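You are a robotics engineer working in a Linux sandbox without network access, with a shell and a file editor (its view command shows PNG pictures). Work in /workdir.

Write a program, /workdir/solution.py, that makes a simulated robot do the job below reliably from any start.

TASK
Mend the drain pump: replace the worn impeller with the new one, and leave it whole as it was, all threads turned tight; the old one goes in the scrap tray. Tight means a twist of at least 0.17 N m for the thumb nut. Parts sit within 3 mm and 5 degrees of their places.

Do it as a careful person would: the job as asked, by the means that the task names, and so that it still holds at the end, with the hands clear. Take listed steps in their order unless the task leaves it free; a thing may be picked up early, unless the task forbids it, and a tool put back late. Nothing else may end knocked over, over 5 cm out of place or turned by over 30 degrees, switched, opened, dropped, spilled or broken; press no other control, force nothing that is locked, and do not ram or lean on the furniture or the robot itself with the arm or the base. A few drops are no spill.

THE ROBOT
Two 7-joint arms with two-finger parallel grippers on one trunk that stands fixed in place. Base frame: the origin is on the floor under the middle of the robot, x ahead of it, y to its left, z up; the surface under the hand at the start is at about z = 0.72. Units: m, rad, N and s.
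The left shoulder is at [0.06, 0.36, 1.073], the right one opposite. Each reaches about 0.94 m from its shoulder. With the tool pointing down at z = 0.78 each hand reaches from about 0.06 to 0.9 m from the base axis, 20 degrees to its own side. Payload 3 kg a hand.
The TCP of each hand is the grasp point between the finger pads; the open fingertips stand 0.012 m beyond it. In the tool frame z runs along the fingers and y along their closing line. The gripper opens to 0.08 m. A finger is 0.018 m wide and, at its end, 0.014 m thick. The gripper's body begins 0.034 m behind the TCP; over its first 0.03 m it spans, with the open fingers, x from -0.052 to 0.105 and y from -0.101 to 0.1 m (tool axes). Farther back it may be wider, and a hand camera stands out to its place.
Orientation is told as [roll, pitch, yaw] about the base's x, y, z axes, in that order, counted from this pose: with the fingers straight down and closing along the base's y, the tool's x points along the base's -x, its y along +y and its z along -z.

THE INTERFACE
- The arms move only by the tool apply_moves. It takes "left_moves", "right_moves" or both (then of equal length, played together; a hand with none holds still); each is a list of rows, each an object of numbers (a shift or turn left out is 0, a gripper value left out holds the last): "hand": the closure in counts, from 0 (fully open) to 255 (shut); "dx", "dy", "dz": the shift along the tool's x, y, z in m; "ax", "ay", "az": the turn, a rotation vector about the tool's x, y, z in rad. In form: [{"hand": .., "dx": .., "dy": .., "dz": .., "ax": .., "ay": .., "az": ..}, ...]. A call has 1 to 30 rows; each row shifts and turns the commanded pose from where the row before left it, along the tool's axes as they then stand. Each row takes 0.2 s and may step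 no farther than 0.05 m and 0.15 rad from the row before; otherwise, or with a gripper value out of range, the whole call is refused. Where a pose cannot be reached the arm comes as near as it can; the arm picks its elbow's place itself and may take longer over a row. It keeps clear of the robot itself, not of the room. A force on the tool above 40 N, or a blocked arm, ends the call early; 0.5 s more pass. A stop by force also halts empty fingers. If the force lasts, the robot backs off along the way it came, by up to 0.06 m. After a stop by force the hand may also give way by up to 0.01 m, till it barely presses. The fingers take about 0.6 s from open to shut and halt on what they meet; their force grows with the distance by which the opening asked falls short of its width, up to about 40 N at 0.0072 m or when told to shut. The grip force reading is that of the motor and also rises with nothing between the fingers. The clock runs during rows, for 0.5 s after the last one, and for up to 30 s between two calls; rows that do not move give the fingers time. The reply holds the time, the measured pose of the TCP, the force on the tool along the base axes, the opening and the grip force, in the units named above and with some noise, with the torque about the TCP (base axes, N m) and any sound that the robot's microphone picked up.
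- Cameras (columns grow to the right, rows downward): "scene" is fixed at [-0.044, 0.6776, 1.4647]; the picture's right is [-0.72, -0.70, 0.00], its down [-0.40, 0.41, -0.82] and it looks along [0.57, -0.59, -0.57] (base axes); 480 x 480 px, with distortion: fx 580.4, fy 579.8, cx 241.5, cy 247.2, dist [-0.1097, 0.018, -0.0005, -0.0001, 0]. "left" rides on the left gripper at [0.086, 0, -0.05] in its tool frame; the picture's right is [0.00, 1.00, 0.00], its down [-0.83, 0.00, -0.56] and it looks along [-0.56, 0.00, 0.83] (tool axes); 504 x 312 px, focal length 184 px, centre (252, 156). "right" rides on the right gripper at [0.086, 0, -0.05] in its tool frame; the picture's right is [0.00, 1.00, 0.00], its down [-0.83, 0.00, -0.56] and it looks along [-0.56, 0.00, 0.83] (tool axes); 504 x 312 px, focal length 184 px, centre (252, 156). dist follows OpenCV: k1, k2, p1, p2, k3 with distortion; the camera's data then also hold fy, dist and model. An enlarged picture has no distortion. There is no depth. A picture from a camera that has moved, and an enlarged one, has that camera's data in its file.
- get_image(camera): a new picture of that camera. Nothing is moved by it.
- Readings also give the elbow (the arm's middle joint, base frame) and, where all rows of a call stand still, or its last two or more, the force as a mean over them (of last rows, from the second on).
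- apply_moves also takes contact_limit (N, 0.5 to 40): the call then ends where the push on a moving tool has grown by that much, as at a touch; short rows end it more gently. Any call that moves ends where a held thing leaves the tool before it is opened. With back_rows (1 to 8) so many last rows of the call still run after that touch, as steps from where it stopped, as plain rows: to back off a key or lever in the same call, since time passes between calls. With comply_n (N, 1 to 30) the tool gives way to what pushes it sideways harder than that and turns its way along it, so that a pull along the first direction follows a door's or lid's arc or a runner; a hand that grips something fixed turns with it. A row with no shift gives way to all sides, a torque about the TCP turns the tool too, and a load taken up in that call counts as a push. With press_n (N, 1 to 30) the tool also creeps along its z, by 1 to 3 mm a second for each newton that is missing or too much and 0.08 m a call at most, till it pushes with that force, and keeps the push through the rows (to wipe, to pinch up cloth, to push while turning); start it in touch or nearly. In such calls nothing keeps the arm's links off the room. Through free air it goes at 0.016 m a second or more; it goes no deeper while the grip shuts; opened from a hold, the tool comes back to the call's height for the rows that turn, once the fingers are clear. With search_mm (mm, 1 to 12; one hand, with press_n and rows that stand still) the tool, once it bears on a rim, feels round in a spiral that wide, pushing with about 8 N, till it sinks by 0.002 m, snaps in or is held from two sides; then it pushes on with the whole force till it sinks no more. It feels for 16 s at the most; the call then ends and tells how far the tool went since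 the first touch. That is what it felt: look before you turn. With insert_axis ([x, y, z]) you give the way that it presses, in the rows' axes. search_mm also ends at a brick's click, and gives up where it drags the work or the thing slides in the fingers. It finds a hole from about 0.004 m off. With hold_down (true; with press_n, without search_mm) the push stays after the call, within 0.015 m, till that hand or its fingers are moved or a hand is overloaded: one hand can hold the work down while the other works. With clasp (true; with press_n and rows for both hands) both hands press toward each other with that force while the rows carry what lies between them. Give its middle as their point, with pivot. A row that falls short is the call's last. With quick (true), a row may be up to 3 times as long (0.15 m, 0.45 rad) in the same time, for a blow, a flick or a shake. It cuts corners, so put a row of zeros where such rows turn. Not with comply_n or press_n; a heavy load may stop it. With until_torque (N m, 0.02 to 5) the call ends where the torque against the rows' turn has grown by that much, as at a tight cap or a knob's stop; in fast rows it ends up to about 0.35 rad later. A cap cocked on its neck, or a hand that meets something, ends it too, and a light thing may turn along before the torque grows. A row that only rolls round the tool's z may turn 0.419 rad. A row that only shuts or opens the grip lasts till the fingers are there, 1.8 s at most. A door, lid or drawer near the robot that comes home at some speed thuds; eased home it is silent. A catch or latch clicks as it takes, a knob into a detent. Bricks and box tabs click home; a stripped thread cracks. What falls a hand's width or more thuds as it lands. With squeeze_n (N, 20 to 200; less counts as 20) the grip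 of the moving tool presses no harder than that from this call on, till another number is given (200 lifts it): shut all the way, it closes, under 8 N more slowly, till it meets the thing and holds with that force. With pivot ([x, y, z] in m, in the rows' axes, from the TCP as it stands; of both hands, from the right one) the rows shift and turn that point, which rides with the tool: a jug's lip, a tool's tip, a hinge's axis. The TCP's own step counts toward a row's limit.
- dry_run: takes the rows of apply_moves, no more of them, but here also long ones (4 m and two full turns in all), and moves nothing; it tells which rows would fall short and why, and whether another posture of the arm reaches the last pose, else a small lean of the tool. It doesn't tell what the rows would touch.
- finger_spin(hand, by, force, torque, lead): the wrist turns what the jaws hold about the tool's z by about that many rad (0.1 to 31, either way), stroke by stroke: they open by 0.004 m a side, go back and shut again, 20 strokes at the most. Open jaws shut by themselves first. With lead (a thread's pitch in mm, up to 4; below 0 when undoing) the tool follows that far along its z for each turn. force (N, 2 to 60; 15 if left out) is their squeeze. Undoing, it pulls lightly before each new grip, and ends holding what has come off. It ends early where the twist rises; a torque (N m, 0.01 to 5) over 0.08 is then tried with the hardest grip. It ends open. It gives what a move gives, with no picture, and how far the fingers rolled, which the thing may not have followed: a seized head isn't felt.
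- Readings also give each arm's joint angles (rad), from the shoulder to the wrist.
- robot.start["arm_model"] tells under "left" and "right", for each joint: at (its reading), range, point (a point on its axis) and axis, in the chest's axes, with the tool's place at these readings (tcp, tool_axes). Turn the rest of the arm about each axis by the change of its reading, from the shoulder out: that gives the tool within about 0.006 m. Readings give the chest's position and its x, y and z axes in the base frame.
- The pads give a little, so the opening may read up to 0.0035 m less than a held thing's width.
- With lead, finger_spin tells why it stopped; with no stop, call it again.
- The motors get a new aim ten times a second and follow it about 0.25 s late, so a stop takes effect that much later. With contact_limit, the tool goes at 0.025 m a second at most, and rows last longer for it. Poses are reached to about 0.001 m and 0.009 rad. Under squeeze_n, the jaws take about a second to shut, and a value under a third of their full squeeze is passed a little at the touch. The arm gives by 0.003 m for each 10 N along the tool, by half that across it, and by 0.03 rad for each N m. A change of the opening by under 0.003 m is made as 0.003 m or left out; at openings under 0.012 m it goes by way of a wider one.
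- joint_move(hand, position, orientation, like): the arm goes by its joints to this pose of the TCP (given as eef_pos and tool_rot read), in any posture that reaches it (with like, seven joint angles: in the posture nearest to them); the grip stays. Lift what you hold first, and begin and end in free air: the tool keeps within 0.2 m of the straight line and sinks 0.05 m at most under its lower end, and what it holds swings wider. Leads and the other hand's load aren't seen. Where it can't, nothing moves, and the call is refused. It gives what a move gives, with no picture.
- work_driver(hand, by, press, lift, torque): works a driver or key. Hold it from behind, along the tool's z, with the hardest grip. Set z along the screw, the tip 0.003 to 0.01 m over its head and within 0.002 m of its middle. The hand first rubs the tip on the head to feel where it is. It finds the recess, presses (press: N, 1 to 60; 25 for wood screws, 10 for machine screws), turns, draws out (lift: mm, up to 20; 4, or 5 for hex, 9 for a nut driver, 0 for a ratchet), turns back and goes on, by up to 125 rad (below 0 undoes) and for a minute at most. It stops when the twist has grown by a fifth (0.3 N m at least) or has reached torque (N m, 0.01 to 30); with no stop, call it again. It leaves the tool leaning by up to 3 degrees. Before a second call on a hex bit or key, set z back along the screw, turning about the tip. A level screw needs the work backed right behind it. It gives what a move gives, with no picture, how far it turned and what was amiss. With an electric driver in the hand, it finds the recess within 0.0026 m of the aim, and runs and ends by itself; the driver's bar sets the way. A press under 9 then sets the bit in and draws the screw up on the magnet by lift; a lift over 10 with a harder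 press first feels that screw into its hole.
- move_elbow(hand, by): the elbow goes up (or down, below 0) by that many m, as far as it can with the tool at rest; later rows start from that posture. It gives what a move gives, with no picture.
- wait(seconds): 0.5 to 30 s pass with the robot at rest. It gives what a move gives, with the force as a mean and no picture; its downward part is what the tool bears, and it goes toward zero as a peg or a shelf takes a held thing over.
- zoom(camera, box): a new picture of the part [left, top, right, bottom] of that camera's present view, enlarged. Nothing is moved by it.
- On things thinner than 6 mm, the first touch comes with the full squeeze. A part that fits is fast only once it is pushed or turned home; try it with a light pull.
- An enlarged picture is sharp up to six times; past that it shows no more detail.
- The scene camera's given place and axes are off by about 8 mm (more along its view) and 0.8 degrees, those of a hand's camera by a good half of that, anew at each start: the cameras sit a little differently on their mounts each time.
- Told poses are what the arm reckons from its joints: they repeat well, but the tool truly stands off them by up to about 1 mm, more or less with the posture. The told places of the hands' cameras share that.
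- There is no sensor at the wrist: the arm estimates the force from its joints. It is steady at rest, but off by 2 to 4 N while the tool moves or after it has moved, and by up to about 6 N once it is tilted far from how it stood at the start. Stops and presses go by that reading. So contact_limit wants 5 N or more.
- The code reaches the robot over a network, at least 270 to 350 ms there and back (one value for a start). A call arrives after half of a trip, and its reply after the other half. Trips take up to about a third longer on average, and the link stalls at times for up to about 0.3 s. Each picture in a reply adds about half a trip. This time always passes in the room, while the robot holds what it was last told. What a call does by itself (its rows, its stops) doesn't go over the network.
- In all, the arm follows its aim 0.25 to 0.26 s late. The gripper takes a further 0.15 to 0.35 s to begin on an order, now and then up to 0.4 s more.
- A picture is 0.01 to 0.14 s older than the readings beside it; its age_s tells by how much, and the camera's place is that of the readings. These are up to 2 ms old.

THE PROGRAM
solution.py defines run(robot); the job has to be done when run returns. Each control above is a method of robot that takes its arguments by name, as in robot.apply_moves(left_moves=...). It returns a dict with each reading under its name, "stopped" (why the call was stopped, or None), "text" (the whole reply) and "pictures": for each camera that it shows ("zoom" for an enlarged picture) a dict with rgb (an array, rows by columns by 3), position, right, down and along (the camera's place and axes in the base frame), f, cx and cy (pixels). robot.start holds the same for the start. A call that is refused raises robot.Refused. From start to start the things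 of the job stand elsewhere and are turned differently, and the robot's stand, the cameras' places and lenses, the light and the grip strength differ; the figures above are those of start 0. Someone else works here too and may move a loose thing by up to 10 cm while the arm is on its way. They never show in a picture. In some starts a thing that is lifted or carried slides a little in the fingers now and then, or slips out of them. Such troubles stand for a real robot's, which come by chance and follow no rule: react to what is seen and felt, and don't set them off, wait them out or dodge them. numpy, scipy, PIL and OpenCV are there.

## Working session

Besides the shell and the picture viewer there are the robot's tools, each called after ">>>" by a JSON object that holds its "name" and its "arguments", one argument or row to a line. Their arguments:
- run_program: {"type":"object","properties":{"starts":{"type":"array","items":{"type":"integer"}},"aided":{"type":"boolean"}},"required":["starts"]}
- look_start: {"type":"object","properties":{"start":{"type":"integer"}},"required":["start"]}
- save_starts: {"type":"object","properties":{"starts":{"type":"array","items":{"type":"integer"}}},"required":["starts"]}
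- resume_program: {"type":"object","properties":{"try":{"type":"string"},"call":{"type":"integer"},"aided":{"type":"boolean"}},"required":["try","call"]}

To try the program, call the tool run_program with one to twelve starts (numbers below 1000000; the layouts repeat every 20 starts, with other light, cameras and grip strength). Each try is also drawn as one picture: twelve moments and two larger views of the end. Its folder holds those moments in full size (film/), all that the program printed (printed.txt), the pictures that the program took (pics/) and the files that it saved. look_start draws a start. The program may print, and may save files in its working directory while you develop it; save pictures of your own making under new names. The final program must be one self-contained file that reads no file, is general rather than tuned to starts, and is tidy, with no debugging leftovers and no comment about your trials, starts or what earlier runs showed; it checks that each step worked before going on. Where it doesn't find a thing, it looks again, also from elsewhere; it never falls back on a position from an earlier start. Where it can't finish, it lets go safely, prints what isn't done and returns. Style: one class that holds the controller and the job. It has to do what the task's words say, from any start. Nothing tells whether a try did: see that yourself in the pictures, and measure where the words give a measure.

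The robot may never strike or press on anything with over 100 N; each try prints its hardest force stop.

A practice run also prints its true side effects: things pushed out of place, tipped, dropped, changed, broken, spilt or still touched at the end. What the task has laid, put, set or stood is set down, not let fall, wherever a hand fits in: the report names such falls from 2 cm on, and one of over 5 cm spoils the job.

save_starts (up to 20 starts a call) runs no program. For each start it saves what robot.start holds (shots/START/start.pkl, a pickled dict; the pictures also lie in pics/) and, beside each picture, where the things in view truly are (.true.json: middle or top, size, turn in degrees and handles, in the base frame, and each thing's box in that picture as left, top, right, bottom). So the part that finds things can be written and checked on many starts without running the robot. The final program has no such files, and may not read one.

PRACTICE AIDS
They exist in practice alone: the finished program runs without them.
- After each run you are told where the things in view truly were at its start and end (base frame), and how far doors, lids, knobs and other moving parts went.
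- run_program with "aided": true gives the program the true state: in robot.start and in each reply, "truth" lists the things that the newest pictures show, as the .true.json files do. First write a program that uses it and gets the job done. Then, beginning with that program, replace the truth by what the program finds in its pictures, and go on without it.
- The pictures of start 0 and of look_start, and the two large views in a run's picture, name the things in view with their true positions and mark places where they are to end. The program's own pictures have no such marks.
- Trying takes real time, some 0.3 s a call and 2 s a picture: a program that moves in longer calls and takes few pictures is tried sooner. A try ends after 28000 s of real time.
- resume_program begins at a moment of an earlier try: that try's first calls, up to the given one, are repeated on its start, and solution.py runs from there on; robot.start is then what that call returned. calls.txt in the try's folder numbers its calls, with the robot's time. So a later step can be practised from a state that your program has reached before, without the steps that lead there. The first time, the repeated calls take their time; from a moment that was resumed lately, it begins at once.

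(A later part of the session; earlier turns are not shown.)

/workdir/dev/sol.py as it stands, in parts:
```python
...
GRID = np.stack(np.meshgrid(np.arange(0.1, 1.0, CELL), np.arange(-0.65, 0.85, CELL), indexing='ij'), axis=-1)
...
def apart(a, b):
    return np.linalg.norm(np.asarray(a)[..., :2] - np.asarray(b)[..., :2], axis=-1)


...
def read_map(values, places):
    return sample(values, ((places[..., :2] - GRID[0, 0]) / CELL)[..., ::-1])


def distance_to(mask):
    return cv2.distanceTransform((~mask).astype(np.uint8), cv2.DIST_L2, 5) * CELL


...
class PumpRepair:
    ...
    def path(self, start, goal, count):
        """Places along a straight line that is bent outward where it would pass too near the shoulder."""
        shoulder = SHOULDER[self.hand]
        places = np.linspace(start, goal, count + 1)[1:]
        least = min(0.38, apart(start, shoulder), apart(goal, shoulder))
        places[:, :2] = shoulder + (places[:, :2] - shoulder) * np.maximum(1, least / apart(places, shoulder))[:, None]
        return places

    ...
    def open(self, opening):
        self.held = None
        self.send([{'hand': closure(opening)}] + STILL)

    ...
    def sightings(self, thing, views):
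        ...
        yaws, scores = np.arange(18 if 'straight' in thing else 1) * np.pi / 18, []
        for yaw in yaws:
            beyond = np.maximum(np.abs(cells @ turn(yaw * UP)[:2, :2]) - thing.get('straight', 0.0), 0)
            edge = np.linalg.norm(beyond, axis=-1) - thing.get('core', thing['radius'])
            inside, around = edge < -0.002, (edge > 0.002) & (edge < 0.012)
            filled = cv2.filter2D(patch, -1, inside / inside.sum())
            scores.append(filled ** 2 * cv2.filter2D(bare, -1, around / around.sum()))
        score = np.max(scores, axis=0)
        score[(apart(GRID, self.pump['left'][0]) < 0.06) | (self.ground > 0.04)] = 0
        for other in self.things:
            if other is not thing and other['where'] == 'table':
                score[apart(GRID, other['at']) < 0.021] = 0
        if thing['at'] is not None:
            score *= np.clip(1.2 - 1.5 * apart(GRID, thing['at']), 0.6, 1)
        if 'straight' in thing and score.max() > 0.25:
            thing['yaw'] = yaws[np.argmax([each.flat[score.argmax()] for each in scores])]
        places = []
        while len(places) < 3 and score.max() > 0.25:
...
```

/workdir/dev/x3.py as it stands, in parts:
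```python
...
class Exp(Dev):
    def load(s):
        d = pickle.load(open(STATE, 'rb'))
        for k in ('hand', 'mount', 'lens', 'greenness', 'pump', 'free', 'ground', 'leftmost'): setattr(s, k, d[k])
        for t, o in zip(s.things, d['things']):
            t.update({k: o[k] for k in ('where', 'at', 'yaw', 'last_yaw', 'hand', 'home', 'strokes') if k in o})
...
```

View /workdir/runs/056_start228/film.png

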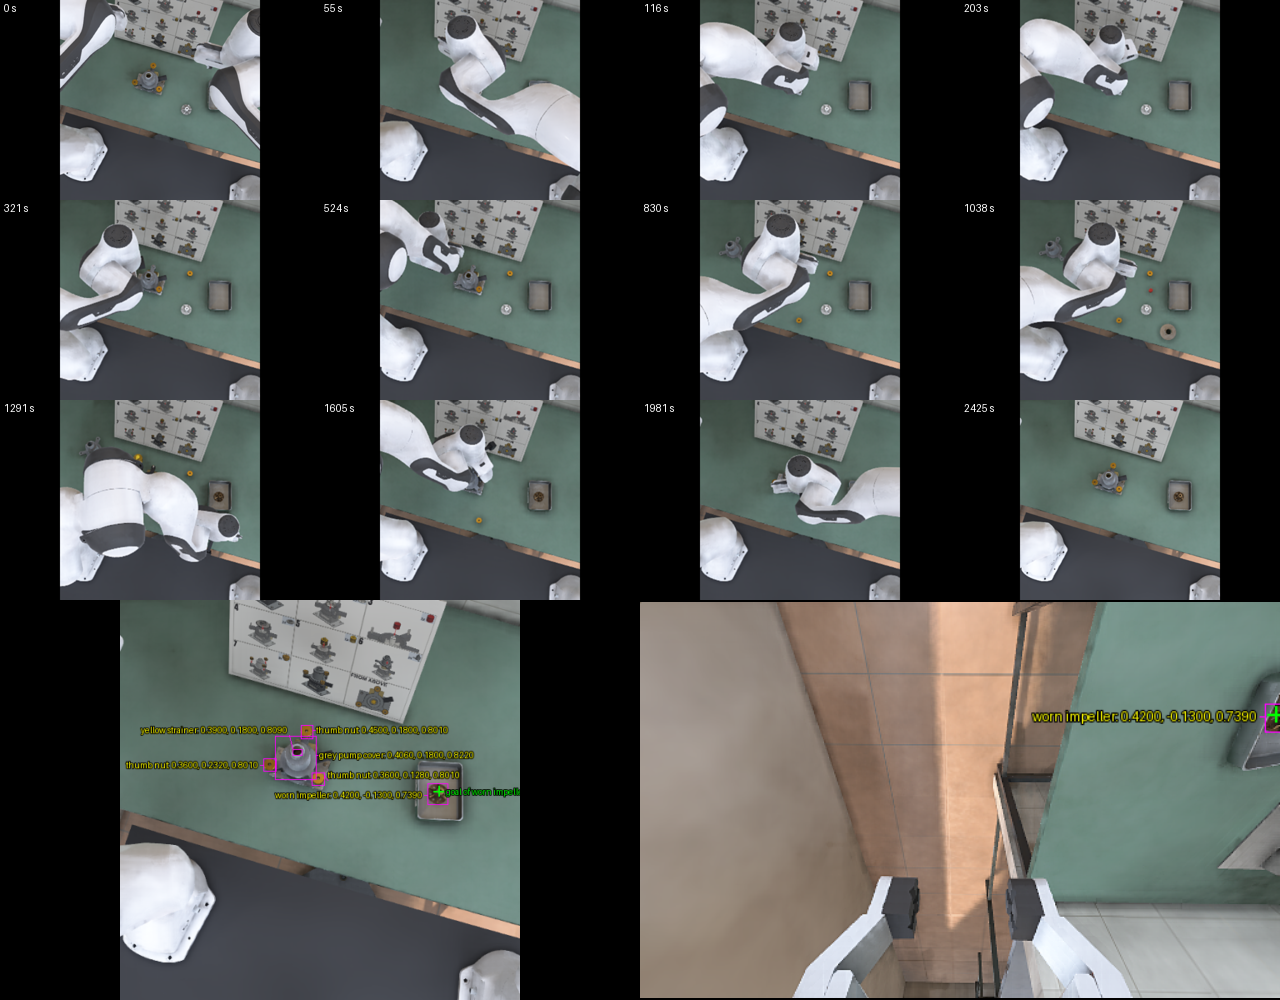

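```bash
cd /workdir; cat runs/056_start228/printed.txt; ls runs/050_start46; grep -n -B12 -A6 "stopped on its way" runs/050_start46/log.txt | cut -c1-220 | head -120
```

```text
Trying again: the wear plate is not to be seen in the pump.
The pump is mended.
calls.txt
data.pkl
film
film.png
log.txt
pics
printed.txt
solution.py
481-    travel left [[0.624, 0.13, 0.72], 0.0, 0.9, 0.048] -> None tcp [624.3, 130.0, 899.6] yaw -0.2 F [-1.1, 0.7, 0.0] w 0.0481 g 0.0 q [1.12, 0.55, -0.78, 1.97, 0.51, 0.83, 0.05] 
482-      fit measure pic 133 #916 [618.9, 138.0, 720.0] d [-0.12, -0.04, 0.0] yaw 0.4 lean 0.0 q 0.16 
483-    travel left [[0.424, 0.122, 0.72], 0.0, 0.9, 0.048] -> None tcp [423.4, 121.2, 899.9] yaw 0.4 F [0.1, -1.0, 1.5] w 0.0481 g 0.0 q [1.6, -0.04, -1.03, 2.62, -0.08, 0.55, 0.65] 
484-      fit measure pic 134 #918 [437.2, 134.4, 720.0] d [0.25, 0.39, -0.0] yaw 0.4 lean 0.0 q 0.21 
485-    travel left [[0.5252, 0.1084], 1.1188, 1.0] -> None tcp [525.8, 108.1, 1000.1] yaw 63.7 F [-0.9, -1.2, 0.0] w 0.0481 g 0.0 q [1.47, 0.06, -0.98, 2.22, 0.06, 0.89, 1.56] 
486-    travel left [[0.5252, 0.1084], 0.3, 1.0] -> None tcp [524.7, 108.9, 1000.0] yaw 17.3 F [-0.1, 0.4, -0.2] w 0.0481 g 0.1 q [1.4, 0.05, -0.91, 2.23, 0.05, 0.89, 0.76] 
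487-    sightings left ['wear plate', '..'] -> [array([0.54 , 0.206, 0.72 ]), array([0.628, 0.138, 0.72 ]), array([0.748, 0.094, 0.72 ])] tcp [524.7, 108.9, 1000.0] yaw 17.3 F [-0.1, 0.4, -0.2] w 0.0481 g 0.1  
488-    travel left [[0.54, 0.206, 0.72], -2.618, 0.9, 0.048] -> None tcp [540.8, 206.0, 899.9] yaw -149.9 F [1.4, 0.5, 1.1] w 0.0481 g 0.0 q [0.96, 0.18, -0.64, 2.38, 0.19, 0.62, -2.44] 
489-      fit measure pic 137 #924 [537.6, 204.9, 719.9] d [-0.41, -0.08, -0.12] yaw 0.4 lean 0.0 q 0.83 [([0.539, 0.205, 0.731], -87.0, 0)]
490-    travel left [[0.628, 0.138, 0.72], 0.0, 0.9, 0.048] -> None tcp [628.5, 137.6, 899.6] yaw 0.1 F [0.9, -0.8, -0.1] w 0.0481 g 0.0 q [1.24, 0.65, -0.94, 1.94, 0.67, 0.9, -0.05] 
491-      fit measure pic 138 #926 [618.9, 137.5, 720.0] d [-0.08, 0.48, 0.02] yaw 0.4 lean 0.0 q 0.17 
492-      ! #928 apply_moves stopped in row 5 (left hand): the force on the tool passed its limit at 40 N (the readings are from after the stop); the commanded [0.726, 0.1026, 0.9617] [0.0, 3.1, 0.9] 0.0481
493:    travel raised LookupError('the left hand was stopped on its way') #928
494-== refit wear plate t 2425.6 #929
495-      ! #931 apply_moves stopped in row 2 (left hand): the force on the tool changed by as much as was asked; the commanded pose now lies on the row's line [0.7483, 0.0943, 0.9391] [1.9, 0.4, 3.1] 0.0481
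496:    travel raised LookupError('the left hand was stopped on its way') #931
497-== refit wear plate t 2431.4 #932
498-      ! #935 apply_moves stopped in row 2 (left hand): the force on the tool changed by as much as was asked; the commanded pose now lies on the row's line [0.7485, 0.0935, 0.9391] [-0.6, 0.6, 3.5] 0.0481
499:    travel raised LookupError('the left hand was stopped on its way') #935
500-== refit wear plate t 2439.1 #936
501-      ! #939 apply_moves stopped in row 2 (left hand): the force on the tool changed by as much as was asked; the commanded pose now lies on the row's line [0.7486, 0.0943, 0.9391] [-1.9, -1.2, 3.6] 0.0481
502:    travel raised LookupError('the left hand was stopped on its way') #939
503-    travel left [[0.42, 0.58], 0.0, 1.02] -> None tcp [420.4, 580.3, 1020.2] yaw -0.1 F [2.4, 0.3, 0.7] w 0.0601 g 0.0 q [1.79, 0.44, -2.36, 2.53, 0.37, 0.96, -0.84] 
504-end 2453.0 pics 138 cpu 86
```

```bash
cd /workdir; cat > dev/g1.py <<'E'
import pickle, numpy as np, cv2, sys
sys.path.insert(0,'dev')
import sol
d=pickle.load(open('runs/050_start46/data.pkl','rb'))
g=d['ground']; f=d['free']
img=np.dstack([f*90, f*160, np.clip(g/0.27*255,0,255)]).astype(np.uint8)
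img=cv2.resize(img,None,fx=3,fy=3,interpolation=cv2.INTER_NEAREST)
for p in [(0.748,0.094),(0.628,0.138),(0.54,0.206)]:
    ij=(np.array(p)-sol.GRID[0,0])/sol.CELL
    cv2.circle(img,(int(ij[1]*3),int(ij[0]*3)),5,(255,255,255),1)
    print(p, sol.read_map(g,np.array([p])))
cv2.imwrite('view/g1.png',img[::-1,::-1])
print(d['pump'])
E
python3 dev/g1.py
```

```text
(0.748, 0.094) [0.]
(0.628, 0.138) [0.0206]
(0.54, 0.206) [0.]
{'left': (array([0.43967035, 0.18028594, 0.71999157]), np.float64(-0.0028678091100372643)), 'right': (array([0.43982945, 0.17999867, 0.72000408]), np.float64(0.0029376875695295923))}
```

View /workdir/view/g1.png

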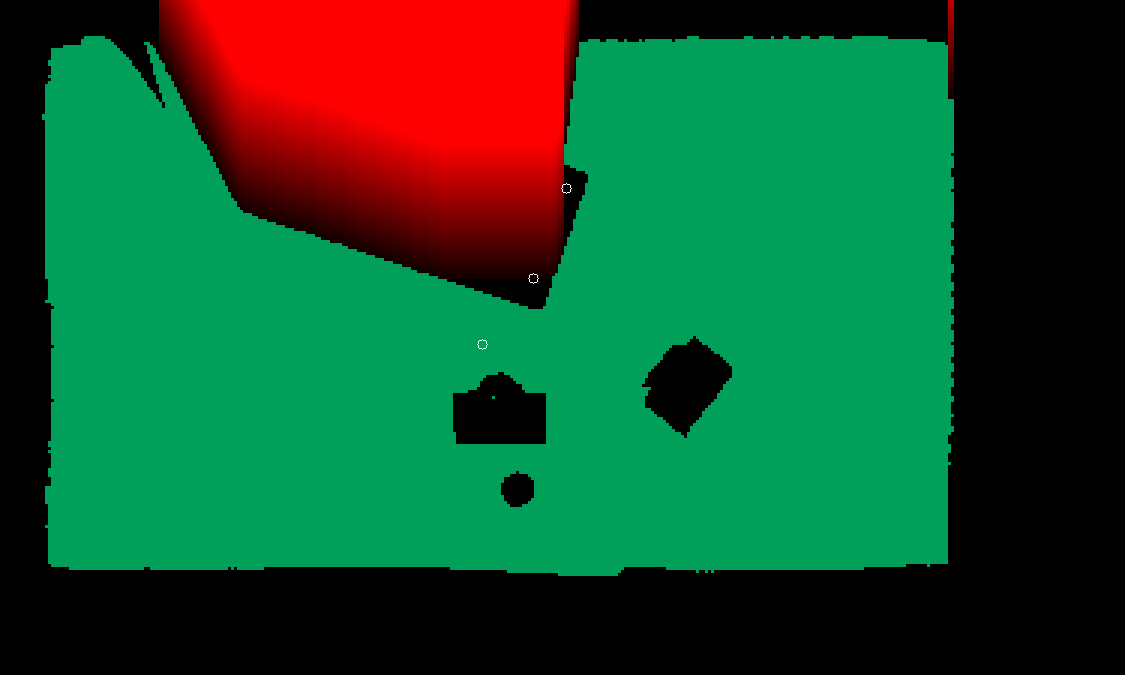

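View /workdir/runs/050_start46/film.png

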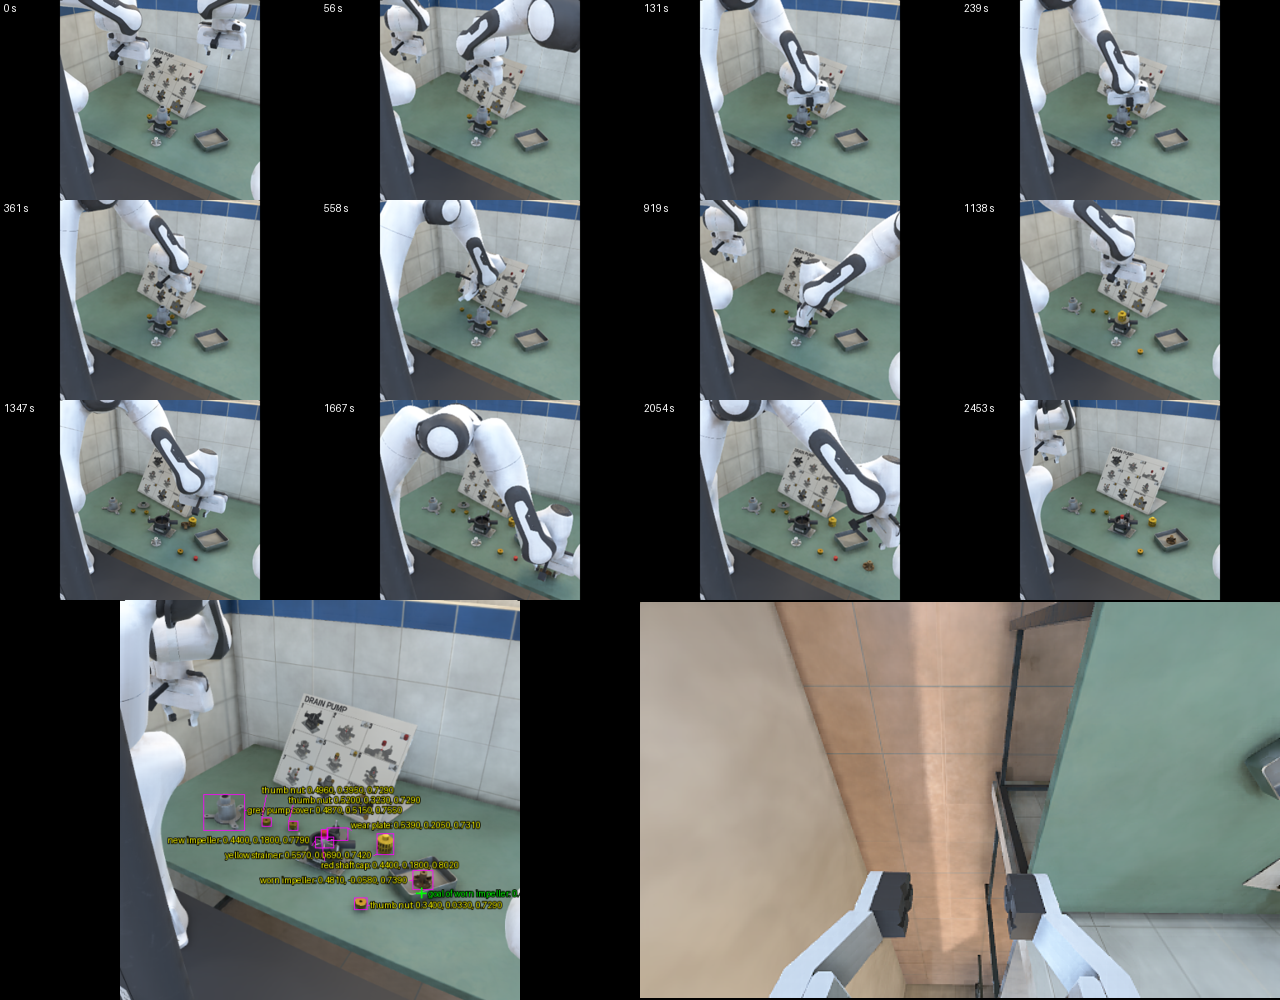

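```bash
cd /workdir; python3 - <<'E'
s=open('dev/sol.py').read()
old="""        score[(apart(GRID, self.pump['left'][0]) < 0.06) | (self.ground > 0.04)] = 0
"""
new="""        score[(self.ground > 0.04) | (distance_to(self.ground > 0.1) < 0.03)] = 0
        score[apart(GRID, self.pump['left'][0]) < 0.06] = 0
"""
assert old in s
open('dev/sol.py','w').write(s.replace(old,new))
E
python3 -c "
import sys; sys.path.insert(0,'dev'); import sol, numpy as np
print(sol.distance_to(np.zeros((5,5),bool)).min())"
python3 -m pyflakes dev/sol.py 2>&1 | head; awk 'length>120' dev/sol.py | wc -l
cp dev/sol.py dev/sol_v13.py; cp dev/sol.py solution.py
```

```text
1.3611294e+36
python3.13: No module named pyflakes
0
```

>>> {"name": "run_program", "arguments": {
  "starts": [224,219,220,221,223,225,226,227,229,230,231,232]
}}

```text
start 224: the program ran to its end; ended at 2280 s after 727 calls; force stops 1, the hardest at 40 N; side effects: none; picture: runs/057_start224/film.png
truly, at the start (base frame, m): new impeller middle [0.557, 0.119, 0.735], turned -37.0 degrees; yellow strainer middle [0.44, 0.08, 0.809], turned -90.0 degrees; grey pump cover middle [0.455, 0.08, 0.822], turned -90.0 degrees; thumb nut middle [0.5, 0.08, 0.801], turned -90.0 degrees; thumb nut middle [0.41, 0.132, 0.801], turned -90.0 degrees; thumb nut middle [0.41, 0.028, 0.801], turned -90.0 degrees; scrap tray top [0.377, -0.092, 0.724], turned 0.0 degrees; pump leaflet middle [0.742, 0.07, 0.853], turned -96.0 degrees
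truly, at the end (base frame, m): new impeller middle [0.44, 0.08, 0.779], turned 91.0 degrees; wear plate middle [0.439, 0.08, 0.789], turned -91.0 degrees; yellow strainer middle [0.44, 0.08, 0.809], turned -86.0 degrees; grey pump cover middle [0.456, 0.081, 0.822], turned -90.0 degrees; thumb nut middle [0.5, 0.08, 0.801], turned -119.0 degrees; thumb nut middle [0.41, 0.132, 0.801], turned 3.0 degrees; thumb nut middle [0.41, 0.028, 0.801], turned -19.0 degrees; worn impeller middle [0.376, -0.094, 0.739], turned -105.0 degrees; scrap tray top [0.377, -0.092, 0.724], turned 0.0 degrees
The pump is mended.

start 219: the program ran to its end; ended at 2349 s after 719 calls; force stops 0; side effects: none; picture: runs/057_start219/film.png
truly, at the start (base frame, m): new impeller middle [0.487, 0.067, 0.735], turned -153.0 degrees; grey pump cover middle [0.505, 0.18, 0.822], turned -90.0 degrees; thumb nut middle [0.55, 0.18, 0.801], turned -90.0 degrees; thumb nut middle [0.46, 0.232, 0.801], turned -90.0 degrees; thumb nut middle [0.46, 0.128, 0.801], turned -90.0 degrees; scrap tray top [0.401, -0.153, 0.724], turned -89.0 degrees; pump leaflet middle [0.753, 0.292, 0.853], turned -97.0 degrees
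truly, at the end (base frame, m): wear plate middle [0.49, 0.18, 0.789], turned -91.0 degrees; yellow strainer middle [0.49, 0.18, 0.809], turned -90.0 degrees; grey pump cover middle [0.506, 0.181, 0.822], turned -90.0 degrees; thumb nut middle [0.55, 0.18, 0.801], turned -172.0 degrees; thumb nut middle [0.46, 0.232, 0.801], turned 178.0 degrees; thumb nut middle [0.46, 0.128, 0.801], turned -51.0 degrees; worn impeller middle [0.399, -0.154, 0.739], turned -105.0 degrees; scrap tray top [0.401, -0.153, 0.724], turned -89.0 degrees
The pump is mended.

start 220: the program ran to its end; ended at 2430 s after 737 calls; force stops 1, the hardest at 40 N; side effects: none; picture: runs/057_start220/film.png
truly, at the start (base frame, m): new impeller middle [0.424, -0.059, 0.735], turned -13.0 degrees; yellow strainer middle [0.39, 0.13, 0.809], turned -90.0 degrees; grey pump cover middle [0.405, 0.13, 0.822], turned -90.0 degrees; thumb nut middle [0.45, 0.13, 0.801], turned -90.0 degrees; thumb nut middle [0.36, 0.182, 0.801], turned -90.0 degrees; thumb nut middle [0.36, 0.078, 0.801], turned -90.0 degrees; scrap tray top [0.289, -0.008, 0.724], turned -2.0 degrees; pump leaflet middle [0.597, 0.064, 0.853], turned -88.0 degrees
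truly, at the end (base frame, m): new impeller middle [0.39, 0.13, 0.779], turned -30.0 degrees; wear plate middle [0.39, 0.13, 0.789], turned -90.0 degrees; yellow strainer middle [0.39, 0.129, 0.809], turned 87.0 degrees; grey pump cover middle [0.406, 0.13, 0.822], turned -90.0 degrees; red shaft cap middle [0.39, 0.13, 0.802], turned -90.0 degrees; thumb nut middle [0.45, 0.13, 0.801], turned -107.0 degrees; thumb nut middle [0.36, 0.182, 0.801], turned -1.0 degrees; thumb nut middle [0.36, 0.078, 0.801], turned -20.0 degrees; worn impeller middle [0.291, -0.006, 0.739], turned -74.0 degrees; scrap tray top [0.289, -0.008, 0.724], turned -2.0 degrees
Trying again: the strainer slipped out of the fingers.
The pump is mended.

start 221: the program ran to its end; ended at 2333 s after 698 calls; force stops 1, the hardest at 40 N; side effects: none; picture: runs/057_start221/film.png
truly, at the start (base frame, m): new impeller middle [0.419, -0.045, 0.735], turned -81.0 degrees; grey pump cover middle [0.405, 0.08, 0.822], turned -90.0 degrees; thumb nut middle [0.45, 0.08, 0.801], turned -90.0 degrees; thumb nut middle [0.36, 0.132, 0.801], turned -90.0 degrees; thumb nut middle [0.36, 0.028, 0.801], turned -90.0 degrees; scrap tray top [0.551, -0.145, 0.724], turned -57.0 degrees; pump leaflet middle [0.646, 0.212, 0.853], turned -78.0 degrees; scrap tray middle [0.551, -0.145, 0.735], turned -57.0 degrees
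truly, at the end (base frame, m): new impeller middle [0.39, 0.08, 0.779], turned 32.0 degrees; yellow strainer middle [0.39, 0.08, 0.809], turned -90.0 degrees; grey pump cover middle [0.406, 0.08, 0.822], turned -90.0 degrees; thumb nut middle [0.45, 0.08, 0.801], turned -105.0 degrees; thumb nut middle [0.36, 0.132, 0.801], turned -4.0 degrees; thumb nut middle [0.36, 0.028, 0.801], turned -43.0 degrees; worn impeller middle [0.549, -0.147, 0.739], turned -106.0 degrees; scrap tray top [0.551, -0.145, 0.724], turned -57.0 degrees
Trying again: the cover slipped out of the fingers.
The pump is mended.

start 223: the program ran to its end; ended at 2244 s after 722 calls; force stops 1, the hardest at 41 N; side effects: none; picture: runs/057_start223/film.png
truly, at the start (base frame, m): new impeller middle [0.422, -0.173, 0.735], turned 66.0 degrees; yellow strainer middle [0.44, 0.13, 0.809], turned -90.0 degrees; grey pump cover middle [0.455, 0.13, 0.822], turned -90.0 degrees; thumb nut middle [0.5, 0.13, 0.801], turned -90.0 degrees; thumb nut middle [0.41, 0.182, 0.801], turned -90.0 degrees; thumb nut middle [0.41, 0.078, 0.801], turned -90.0 degrees; scrap tray top [0.389, -0.061, 0.724], turned 9.0 degrees; pump leaflet middle [0.73, -0.004, 0.853], turned -100.0 degrees; scrap tray middle [0.389, -0.061, 0.735], turned 9.0 degrees
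truly, at the end (base frame, m): new impeller middle [0.44, 0.13, 0.779], turned 89.0 degrees; yellow strainer middle [0.441, 0.13, 0.809], turned -90.0 degrees; grey pump cover middle [0.456, 0.13, 0.822], turned -90.0 degrees; red shaft cap middle [0.44, 0.13, 0.802], turned -90.0 degrees; thumb nut middle [0.5, 0.13, 0.801], turned -102.0 degrees; thumb nut middle [0.41, 0.182, 0.801], turned -9.0 degrees; thumb nut middle [0.41, 0.078, 0.801], turned -21.0 degrees; worn impeller middle [0.387, -0.062, 0.739], turned -105.0 degrees; scrap tray top [0.389, -0.061, 0.724], turned 9.0 degrees
The left arm keeps its posture.
The pump is mended.

start 225: the program ran to its end; ended at 2339 s after 753 calls; force stops 0; side effects: none; picture: runs/057_start225/film.png
truly, at the start (base frame, m): new impeller middle [0.466, 0.063, 0.735], turned -14.0 degrees; yellow strainer middle [0.39, 0.13, 0.809], turned -90.0 degrees; grey pump cover middle [0.405, 0.13, 0.822], turned -90.0 degrees; thumb nut middle [0.45, 0.13, 0.801], turned -90.0 degrees; thumb nut middle [0.36, 0.182, 0.801], turned -90.0 degrees; thumb nut middle [0.36, 0.078, 0.801], turned -90.0 degrees; scrap tray top [0.448, -0.084, 0.724], turned -72.0 degrees; pump leaflet middle [0.763, 0.062, 0.853], turned -91.0 degrees; scrap tray middle [0.448, -0.084, 0.735], turned -72.0 degrees
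truly, at the end (base frame, m): yellow strainer middle [0.39, 0.129, 0.809], turned -91.0 degrees; grey pump cover middle [0.406, 0.13, 0.822], turned -90.0 degrees; thumb nut middle [0.45, 0.13, 0.801], turned -111.0 degrees; thumb nut middle [0.36, 0.182, 0.801], turned -1.0 degrees; thumb nut middle [0.36, 0.078, 0.801], turned -11.0 degrees; worn impeller middle [0.448, -0.082, 0.739], turned -75.0 degrees; scrap tray top [0.448, -0.084, 0.724], turned -72.0 degrees
The left arm keeps its posture.
The pump is mended.

start 226: the program ran to its end; ended at 2253 s after 695 calls; force stops 2, the hardest at 44 N; side effects: none; picture: runs/057_start226/film.png
truly, at the start (base frame, m): new impeller middle [0.346, 0.157, 0.735], turned 34.0 degrees; yellow strainer middle [0.44, 0.18, 0.809], turned -90.0 degrees; grey pump cover middle [0.455, 0.18, 0.822], turned -90.0 degrees; thumb nut middle [0.5, 0.18, 0.801], turned -90.0 degrees; thumb nut middle [0.41, 0.232, 0.801], turned -90.0 degrees; thumb nut middle [0.41, 0.128, 0.801], turned -90.0 degrees; scrap tray top [0.478, -0.057, 0.724], turned 142.0 degrees; scrap tray middle [0.478, -0.057, 0.735], turned 142.0 degrees; pump leaflet middle [0.736, 0.293, 0.853], turned -108.0 degrees
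truly, at the end (base frame, m): yellow strainer middle [0.44, 0.179, 0.809], turned -90.0 degrees; grey pump cover middle [0.456, 0.18, 0.822], turned -90.0 degrees; red shaft cap middle [0.44, 0.18, 0.802], turned -90.0 degrees; thumb nut middle [0.5, 0.18, 0.801], turned -109.0 degrees; thumb nut middle [0.41, 0.232, 0.801], turned -2.0 degrees; thumb nut middle [0.41, 0.128, 0.801], turned -23.0 degrees; worn impeller middle [0.481, -0.057, 0.739], turned -75.0 degrees; scrap tray top [0.478, -0.057, 0.724], turned 142.0 degrees
Trying again: the left hand was stopped on its way.
The pump is mended.

start 227: the program ran to its end; ended at 2445 s after 751 calls; force stops 0; side effects: none; picture: runs/057_start227/film.png
truly, at the start (base frame, m): new impeller middle [0.459, 0.132, 0.735], turned -31.0 degrees; grey pump cover middle [0.605, 0.13, 0.822], turned -90.0 degrees; thumb nut middle [0.65, 0.13, 0.801], turned -90.0 degrees; thumb nut middle [0.56, 0.182, 0.801], turned -90.0 degrees; thumb nut middle [0.56, 0.078, 0.801], turned -90.0 degrees; scrap tray top [0.603, -0.206, 0.724], turned -22.0 degrees; pump leaflet middle [0.803, 0.238, 0.853], turned -83.0 degrees; scrap tray middle [0.603, -0.206, 0.735], turned -22.0 degrees
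truly, at the end (base frame, m): new impeller middle [0.59, 0.13, 0.779], turned -27.0 degrees; yellow strainer middle [0.59, 0.13, 0.809], turned -90.0 degrees; grey pump cover middle [0.606, 0.131, 0.822], turned -90.0 degrees; thumb nut middle [0.65, 0.13, 0.801], turned -139.0 degrees; thumb nut middle [0.56, 0.182, 0.801], turned -84.0 degrees; thumb nut middle [0.56, 0.078, 0.801], turned -81.0 degrees; worn impeller middle [0.604, -0.205, 0.739], turned -107.0 degrees; scrap tray top [0.603, -0.206, 0.724], turned -22.0 degrees
The pump is mended.

start 229: the program ran to its end; ended at 2408 s after 737 calls; force stops 0; side effects: none; picture: runs/057_start229/film.png
truly, at the start (base frame, m): new impeller middle [0.352, -0.087, 0.735], turned -52.0 degrees; grey pump cover middle [0.455, 0.03, 0.822], turned -90.0 degrees; thumb nut middle [0.5, 0.03, 0.801], turned -90.0 degrees; thumb nut middle [0.41, 0.082, 0.801], turned -90.0 degrees; thumb nut middle [0.41, -0.022, 0.801], turned -90.0 degrees; scrap tray top [0.525, -0.17, 0.724], turned 45.0 degrees; pump leaflet middle [0.785, 0.142, 0.853], turned -101.0 degrees; scrap tray middle [0.525, -0.17, 0.735], turned 45.0 degrees
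truly, at the end (base frame, m): new impeller middle [0.44, 0.03, 0.779], turned -90.0 degrees; yellow strainer middle [0.44, 0.03, 0.809], turned -90.0 degrees; grey pump cover middle [0.456, 0.03, 0.822], turned -90.0 degrees; thumb nut middle [0.5, 0.03, 0.801], turned 167.0 degrees; thumb nut middle [0.41, 0.082, 0.801], turned -106.0 degrees; thumb nut middle [0.41, -0.022, 0.801], turned -94.0 degrees; worn impeller middle [0.524, -0.17, 0.739], turned -105.0 degrees; scrap tray top [0.525, -0.17, 0.724], turned 45.0 degrees
The pump is mended.

start 230: the program ran to its end; ended at 2660 s after 897 calls; force stops 0; side effects: none; picture: runs/057_start230/film.png
truly, at the start (base frame, m): new impeller middle [0.301, 0.064, 0.735], turned 147.0 degrees; yellow strainer middle [0.39, 0.13, 0.809], turned -90.0 degrees; grey pump cover middle [0.405, 0.13, 0.822], turned -90.0 degrees; thumb nut middle [0.45, 0.13, 0.801], turned -90.0 degrees; thumb nut middle [0.36, 0.182, 0.801], turned -90.0 degrees; thumb nut middle [0.36, 0.078, 0.801], turned -90.0 degrees; scrap tray top [0.394, -0.13, 0.724], turned -44.0 degrees; pump leaflet middle [0.69, 0.224, 0.853], turned -84.0 degrees
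truly, at the end (base frame, m): yellow strainer middle [0.39, 0.131, 0.809], turned -90.0 degrees; grey pump cover middle [0.406, 0.13, 0.822], turned -90.0 degrees; thumb nut middle [0.45, 0.13, 0.801], turned -108.0 degrees; thumb nut middle [0.36, 0.182, 0.801], turned -7.0 degrees; thumb nut middle [0.36, 0.078, 0.801], turned -19.0 degrees; worn impeller middle [0.392, -0.131, 0.739], turned -106.0 degrees; scrap tray top [0.394, -0.13, 0.724], turned -44.0 degrees
Trying again: the thumb nut 2 slipped out of the fingers.
The pump is mended.

start 231: the program ran to its end; ended at 2526 s after 738 calls; force stops 0; side effects: none; picture: runs/057_start231/film.png
truly, at the start (base frame, m): new impeller middle [0.499, 0.382, 0.735], turned 57.0 degrees; grey pump cover middle [0.455, 0.23, 0.822], turned -90.0 degrees; thumb nut middle [0.5, 0.23, 0.801], turned -90.0 degrees; thumb nut middle [0.41, 0.282, 0.801], turned -90.0 degrees; thumb nut middle [0.41, 0.178, 0.801], turned -90.0 degrees; scrap tray top [0.351, 0.057, 0.724], turned 127.0 degrees; scrap tray middle [0.351, 0.057, 0.735], turned 127.0 degrees
truly, at the end (base frame, m): new impeller middle [0.44, 0.23, 0.779], turned 30.0 degrees; yellow strainer middle [0.44, 0.23, 0.809], turned -90.0 degrees; grey pump cover middle [0.456, 0.231, 0.822], turned -90.0 degrees; thumb nut middle [0.5, 0.23, 0.801], turned -128.0 degrees; thumb nut middle [0.41, 0.282, 0.801], turned -50.0 degrees; thumb nut middle [0.41, 0.178, 0.801], turned -39.0 degrees; worn impeller middle [0.352, 0.058, 0.739], turned -105.0 degrees; scrap tray top [0.351, 0.057, 0.724], turned 127.0 degrees; pump leaflet middle [0.659, 0.339, 0.853], turned -90.0 degrees
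The pump is mended.

start 232: the program ran to its end; ended at 2358 s after 744 calls; force stops 3, the hardest at 43 N; side effects: none; picture: runs/057_start232/film.png
truly, at the start (base frame, m): new impeller middle [0.58, 0.208, 0.735], turned 166.0 degrees; yellow strainer middle [0.54, 0.08, 0.809], turned -90.0 degrees; grey pump cover middle [0.555, 0.08, 0.822], turned -90.0 degrees; thumb nut middle [0.6, 0.08, 0.801], turned -90.0 degrees; thumb nut middle [0.51, 0.132, 0.801], turned -90.0 degrees; thumb nut middle [0.51, 0.028, 0.801], turned -90.0 degrees; scrap tray top [0.667, -0.25, 0.724], turned -108.0 degrees; scrap tray middle [0.667, -0.25, 0.735], turned -108.0 degrees
truly, at the end (base frame, m): new impeller middle [0.54, 0.08, 0.779], turned 150.0 degrees; yellow strainer middle [0.54, 0.081, 0.809], turned -91.0 degrees; grey pump cover middle [0.556, 0.081, 0.822], turned -90.0 degrees; thumb nut middle [0.6, 0.08, 0.801], turned -107.0 degrees; thumb nut middle [0.51, 0.132, 0.801], turned -5.0 degrees; thumb nut middle [0.51, 0.028, 0.801], turned -14.0 degrees; worn impeller middle [0.665, -0.25, 0.739], turned -106.0 degrees; scrap tray top [0.667, -0.25, 0.724], turned -108.0 degrees
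Trying again: the thumb nut 2 slipped out of the fingers.
The pump is mended.
```

```bash
cd /workdir; cmp solution.py dev/sol_v13.py && echo same; for s in 224 220 221 223 226 232; do echo "== $s"; grep -n -i "40 N\|passed its limit" runs/057_start$s/calls.txt | cut -c1-260; done; head -5 runs/057_start226/calls.txt | cut -c1-300
```

```text
same
== 224
== 220
== 221
== 223
== 226
== 232
1 2.1 s apply_moves
2 4.2 s apply_moves
3 4.5 s get_image
4 5.2 s get_image
5 9.0 s apply_moves
```

View /workdir/runs/057_start226/film.png

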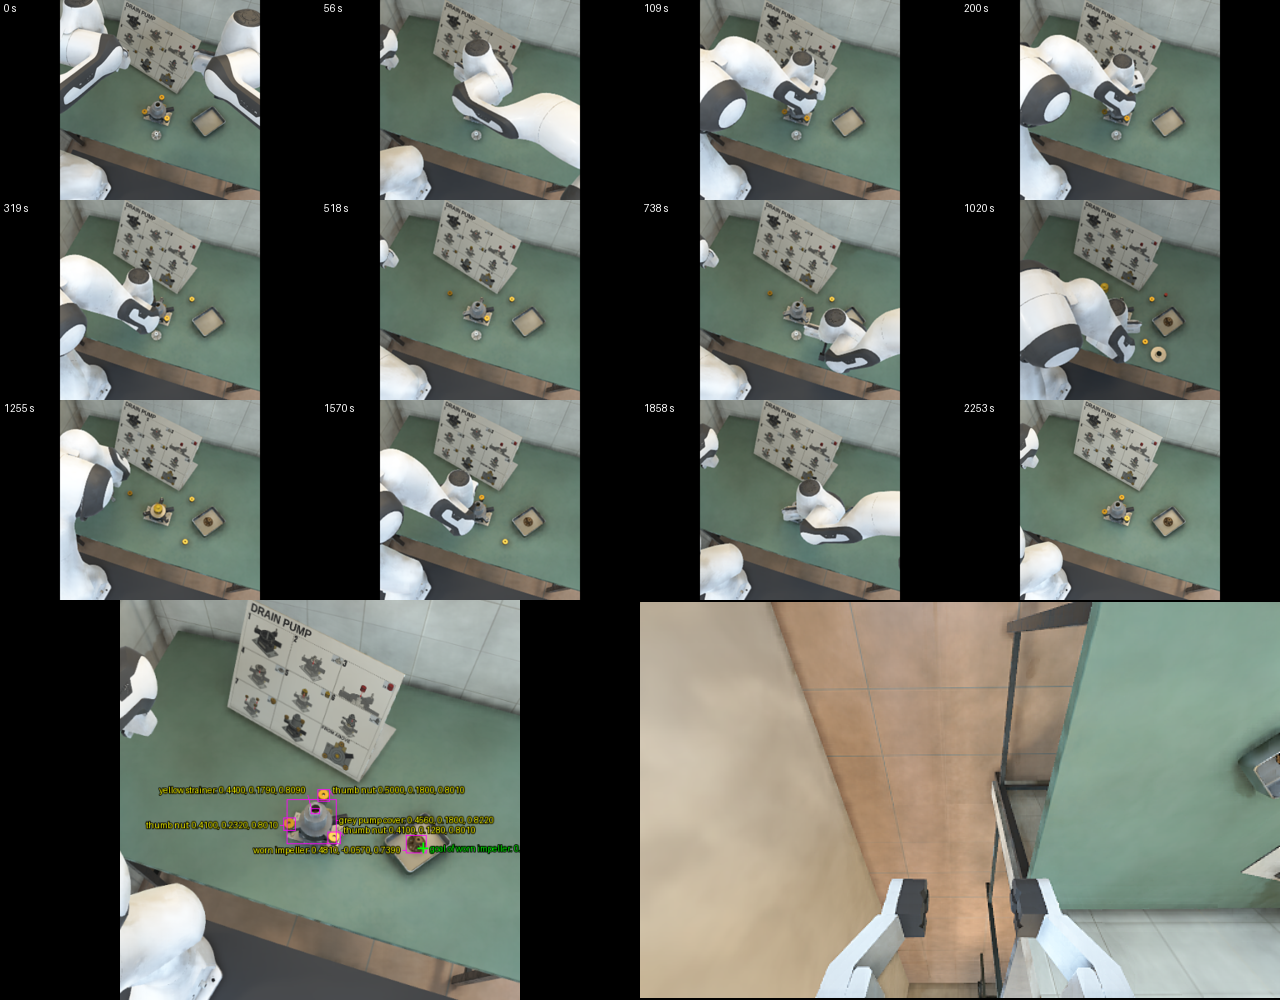

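```bash
cd /workdir; for s in 224 220 221 223 226 232; do echo "== $s"; grep -v -E "^[0-9]+ [0-9.]+ s [a-z_]+$" runs/057_start$s/calls.txt | cut -c1-200 | awk '{$1="";$2="";print}' | sort | uniq -c | sort -rn | head -8; done; ls runs/057_start226/film | head -20; ls runs/057_start226/pics | wc -l; ls runs/057_start226/pics | head
```

```text
== 224
== 220
== 221
== 223
== 226
== 232
00_0s.png
01_56s.png
02_109s.png
03_200s.png
04_319s.png
05_518s.png
06_738s.png
07_1020s.png
08_1255s.png
09_1570s.png
10_1858s.png
11_2253s.png
182
000_left.json
000_left.png
000_right.json
000_right.png
000_scene.json
000_scene.png
003_right.json
003_right.png
004_left.json
004_left.png
```

```bash
cd /workdir; python3 - <<'E'
from PIL import Image, ImageDraw
ss=[224,219,220,221,223,225,226,227,229,230,231,232]
M=Image.new('RGB',(4*400,3*400))
for i,s in enumerate(ss):
    im=Image.open(f'runs/057_start{s}/film.png').crop((120,600,520,1000))
    ImageDraw.Draw(im).text((5,5),str(s),fill=(255,0,0))
    M.paste(im,((i%4)*400,(i//4)*400))
M.save('view/ends057.png')
E
```

```text
(no output)
```

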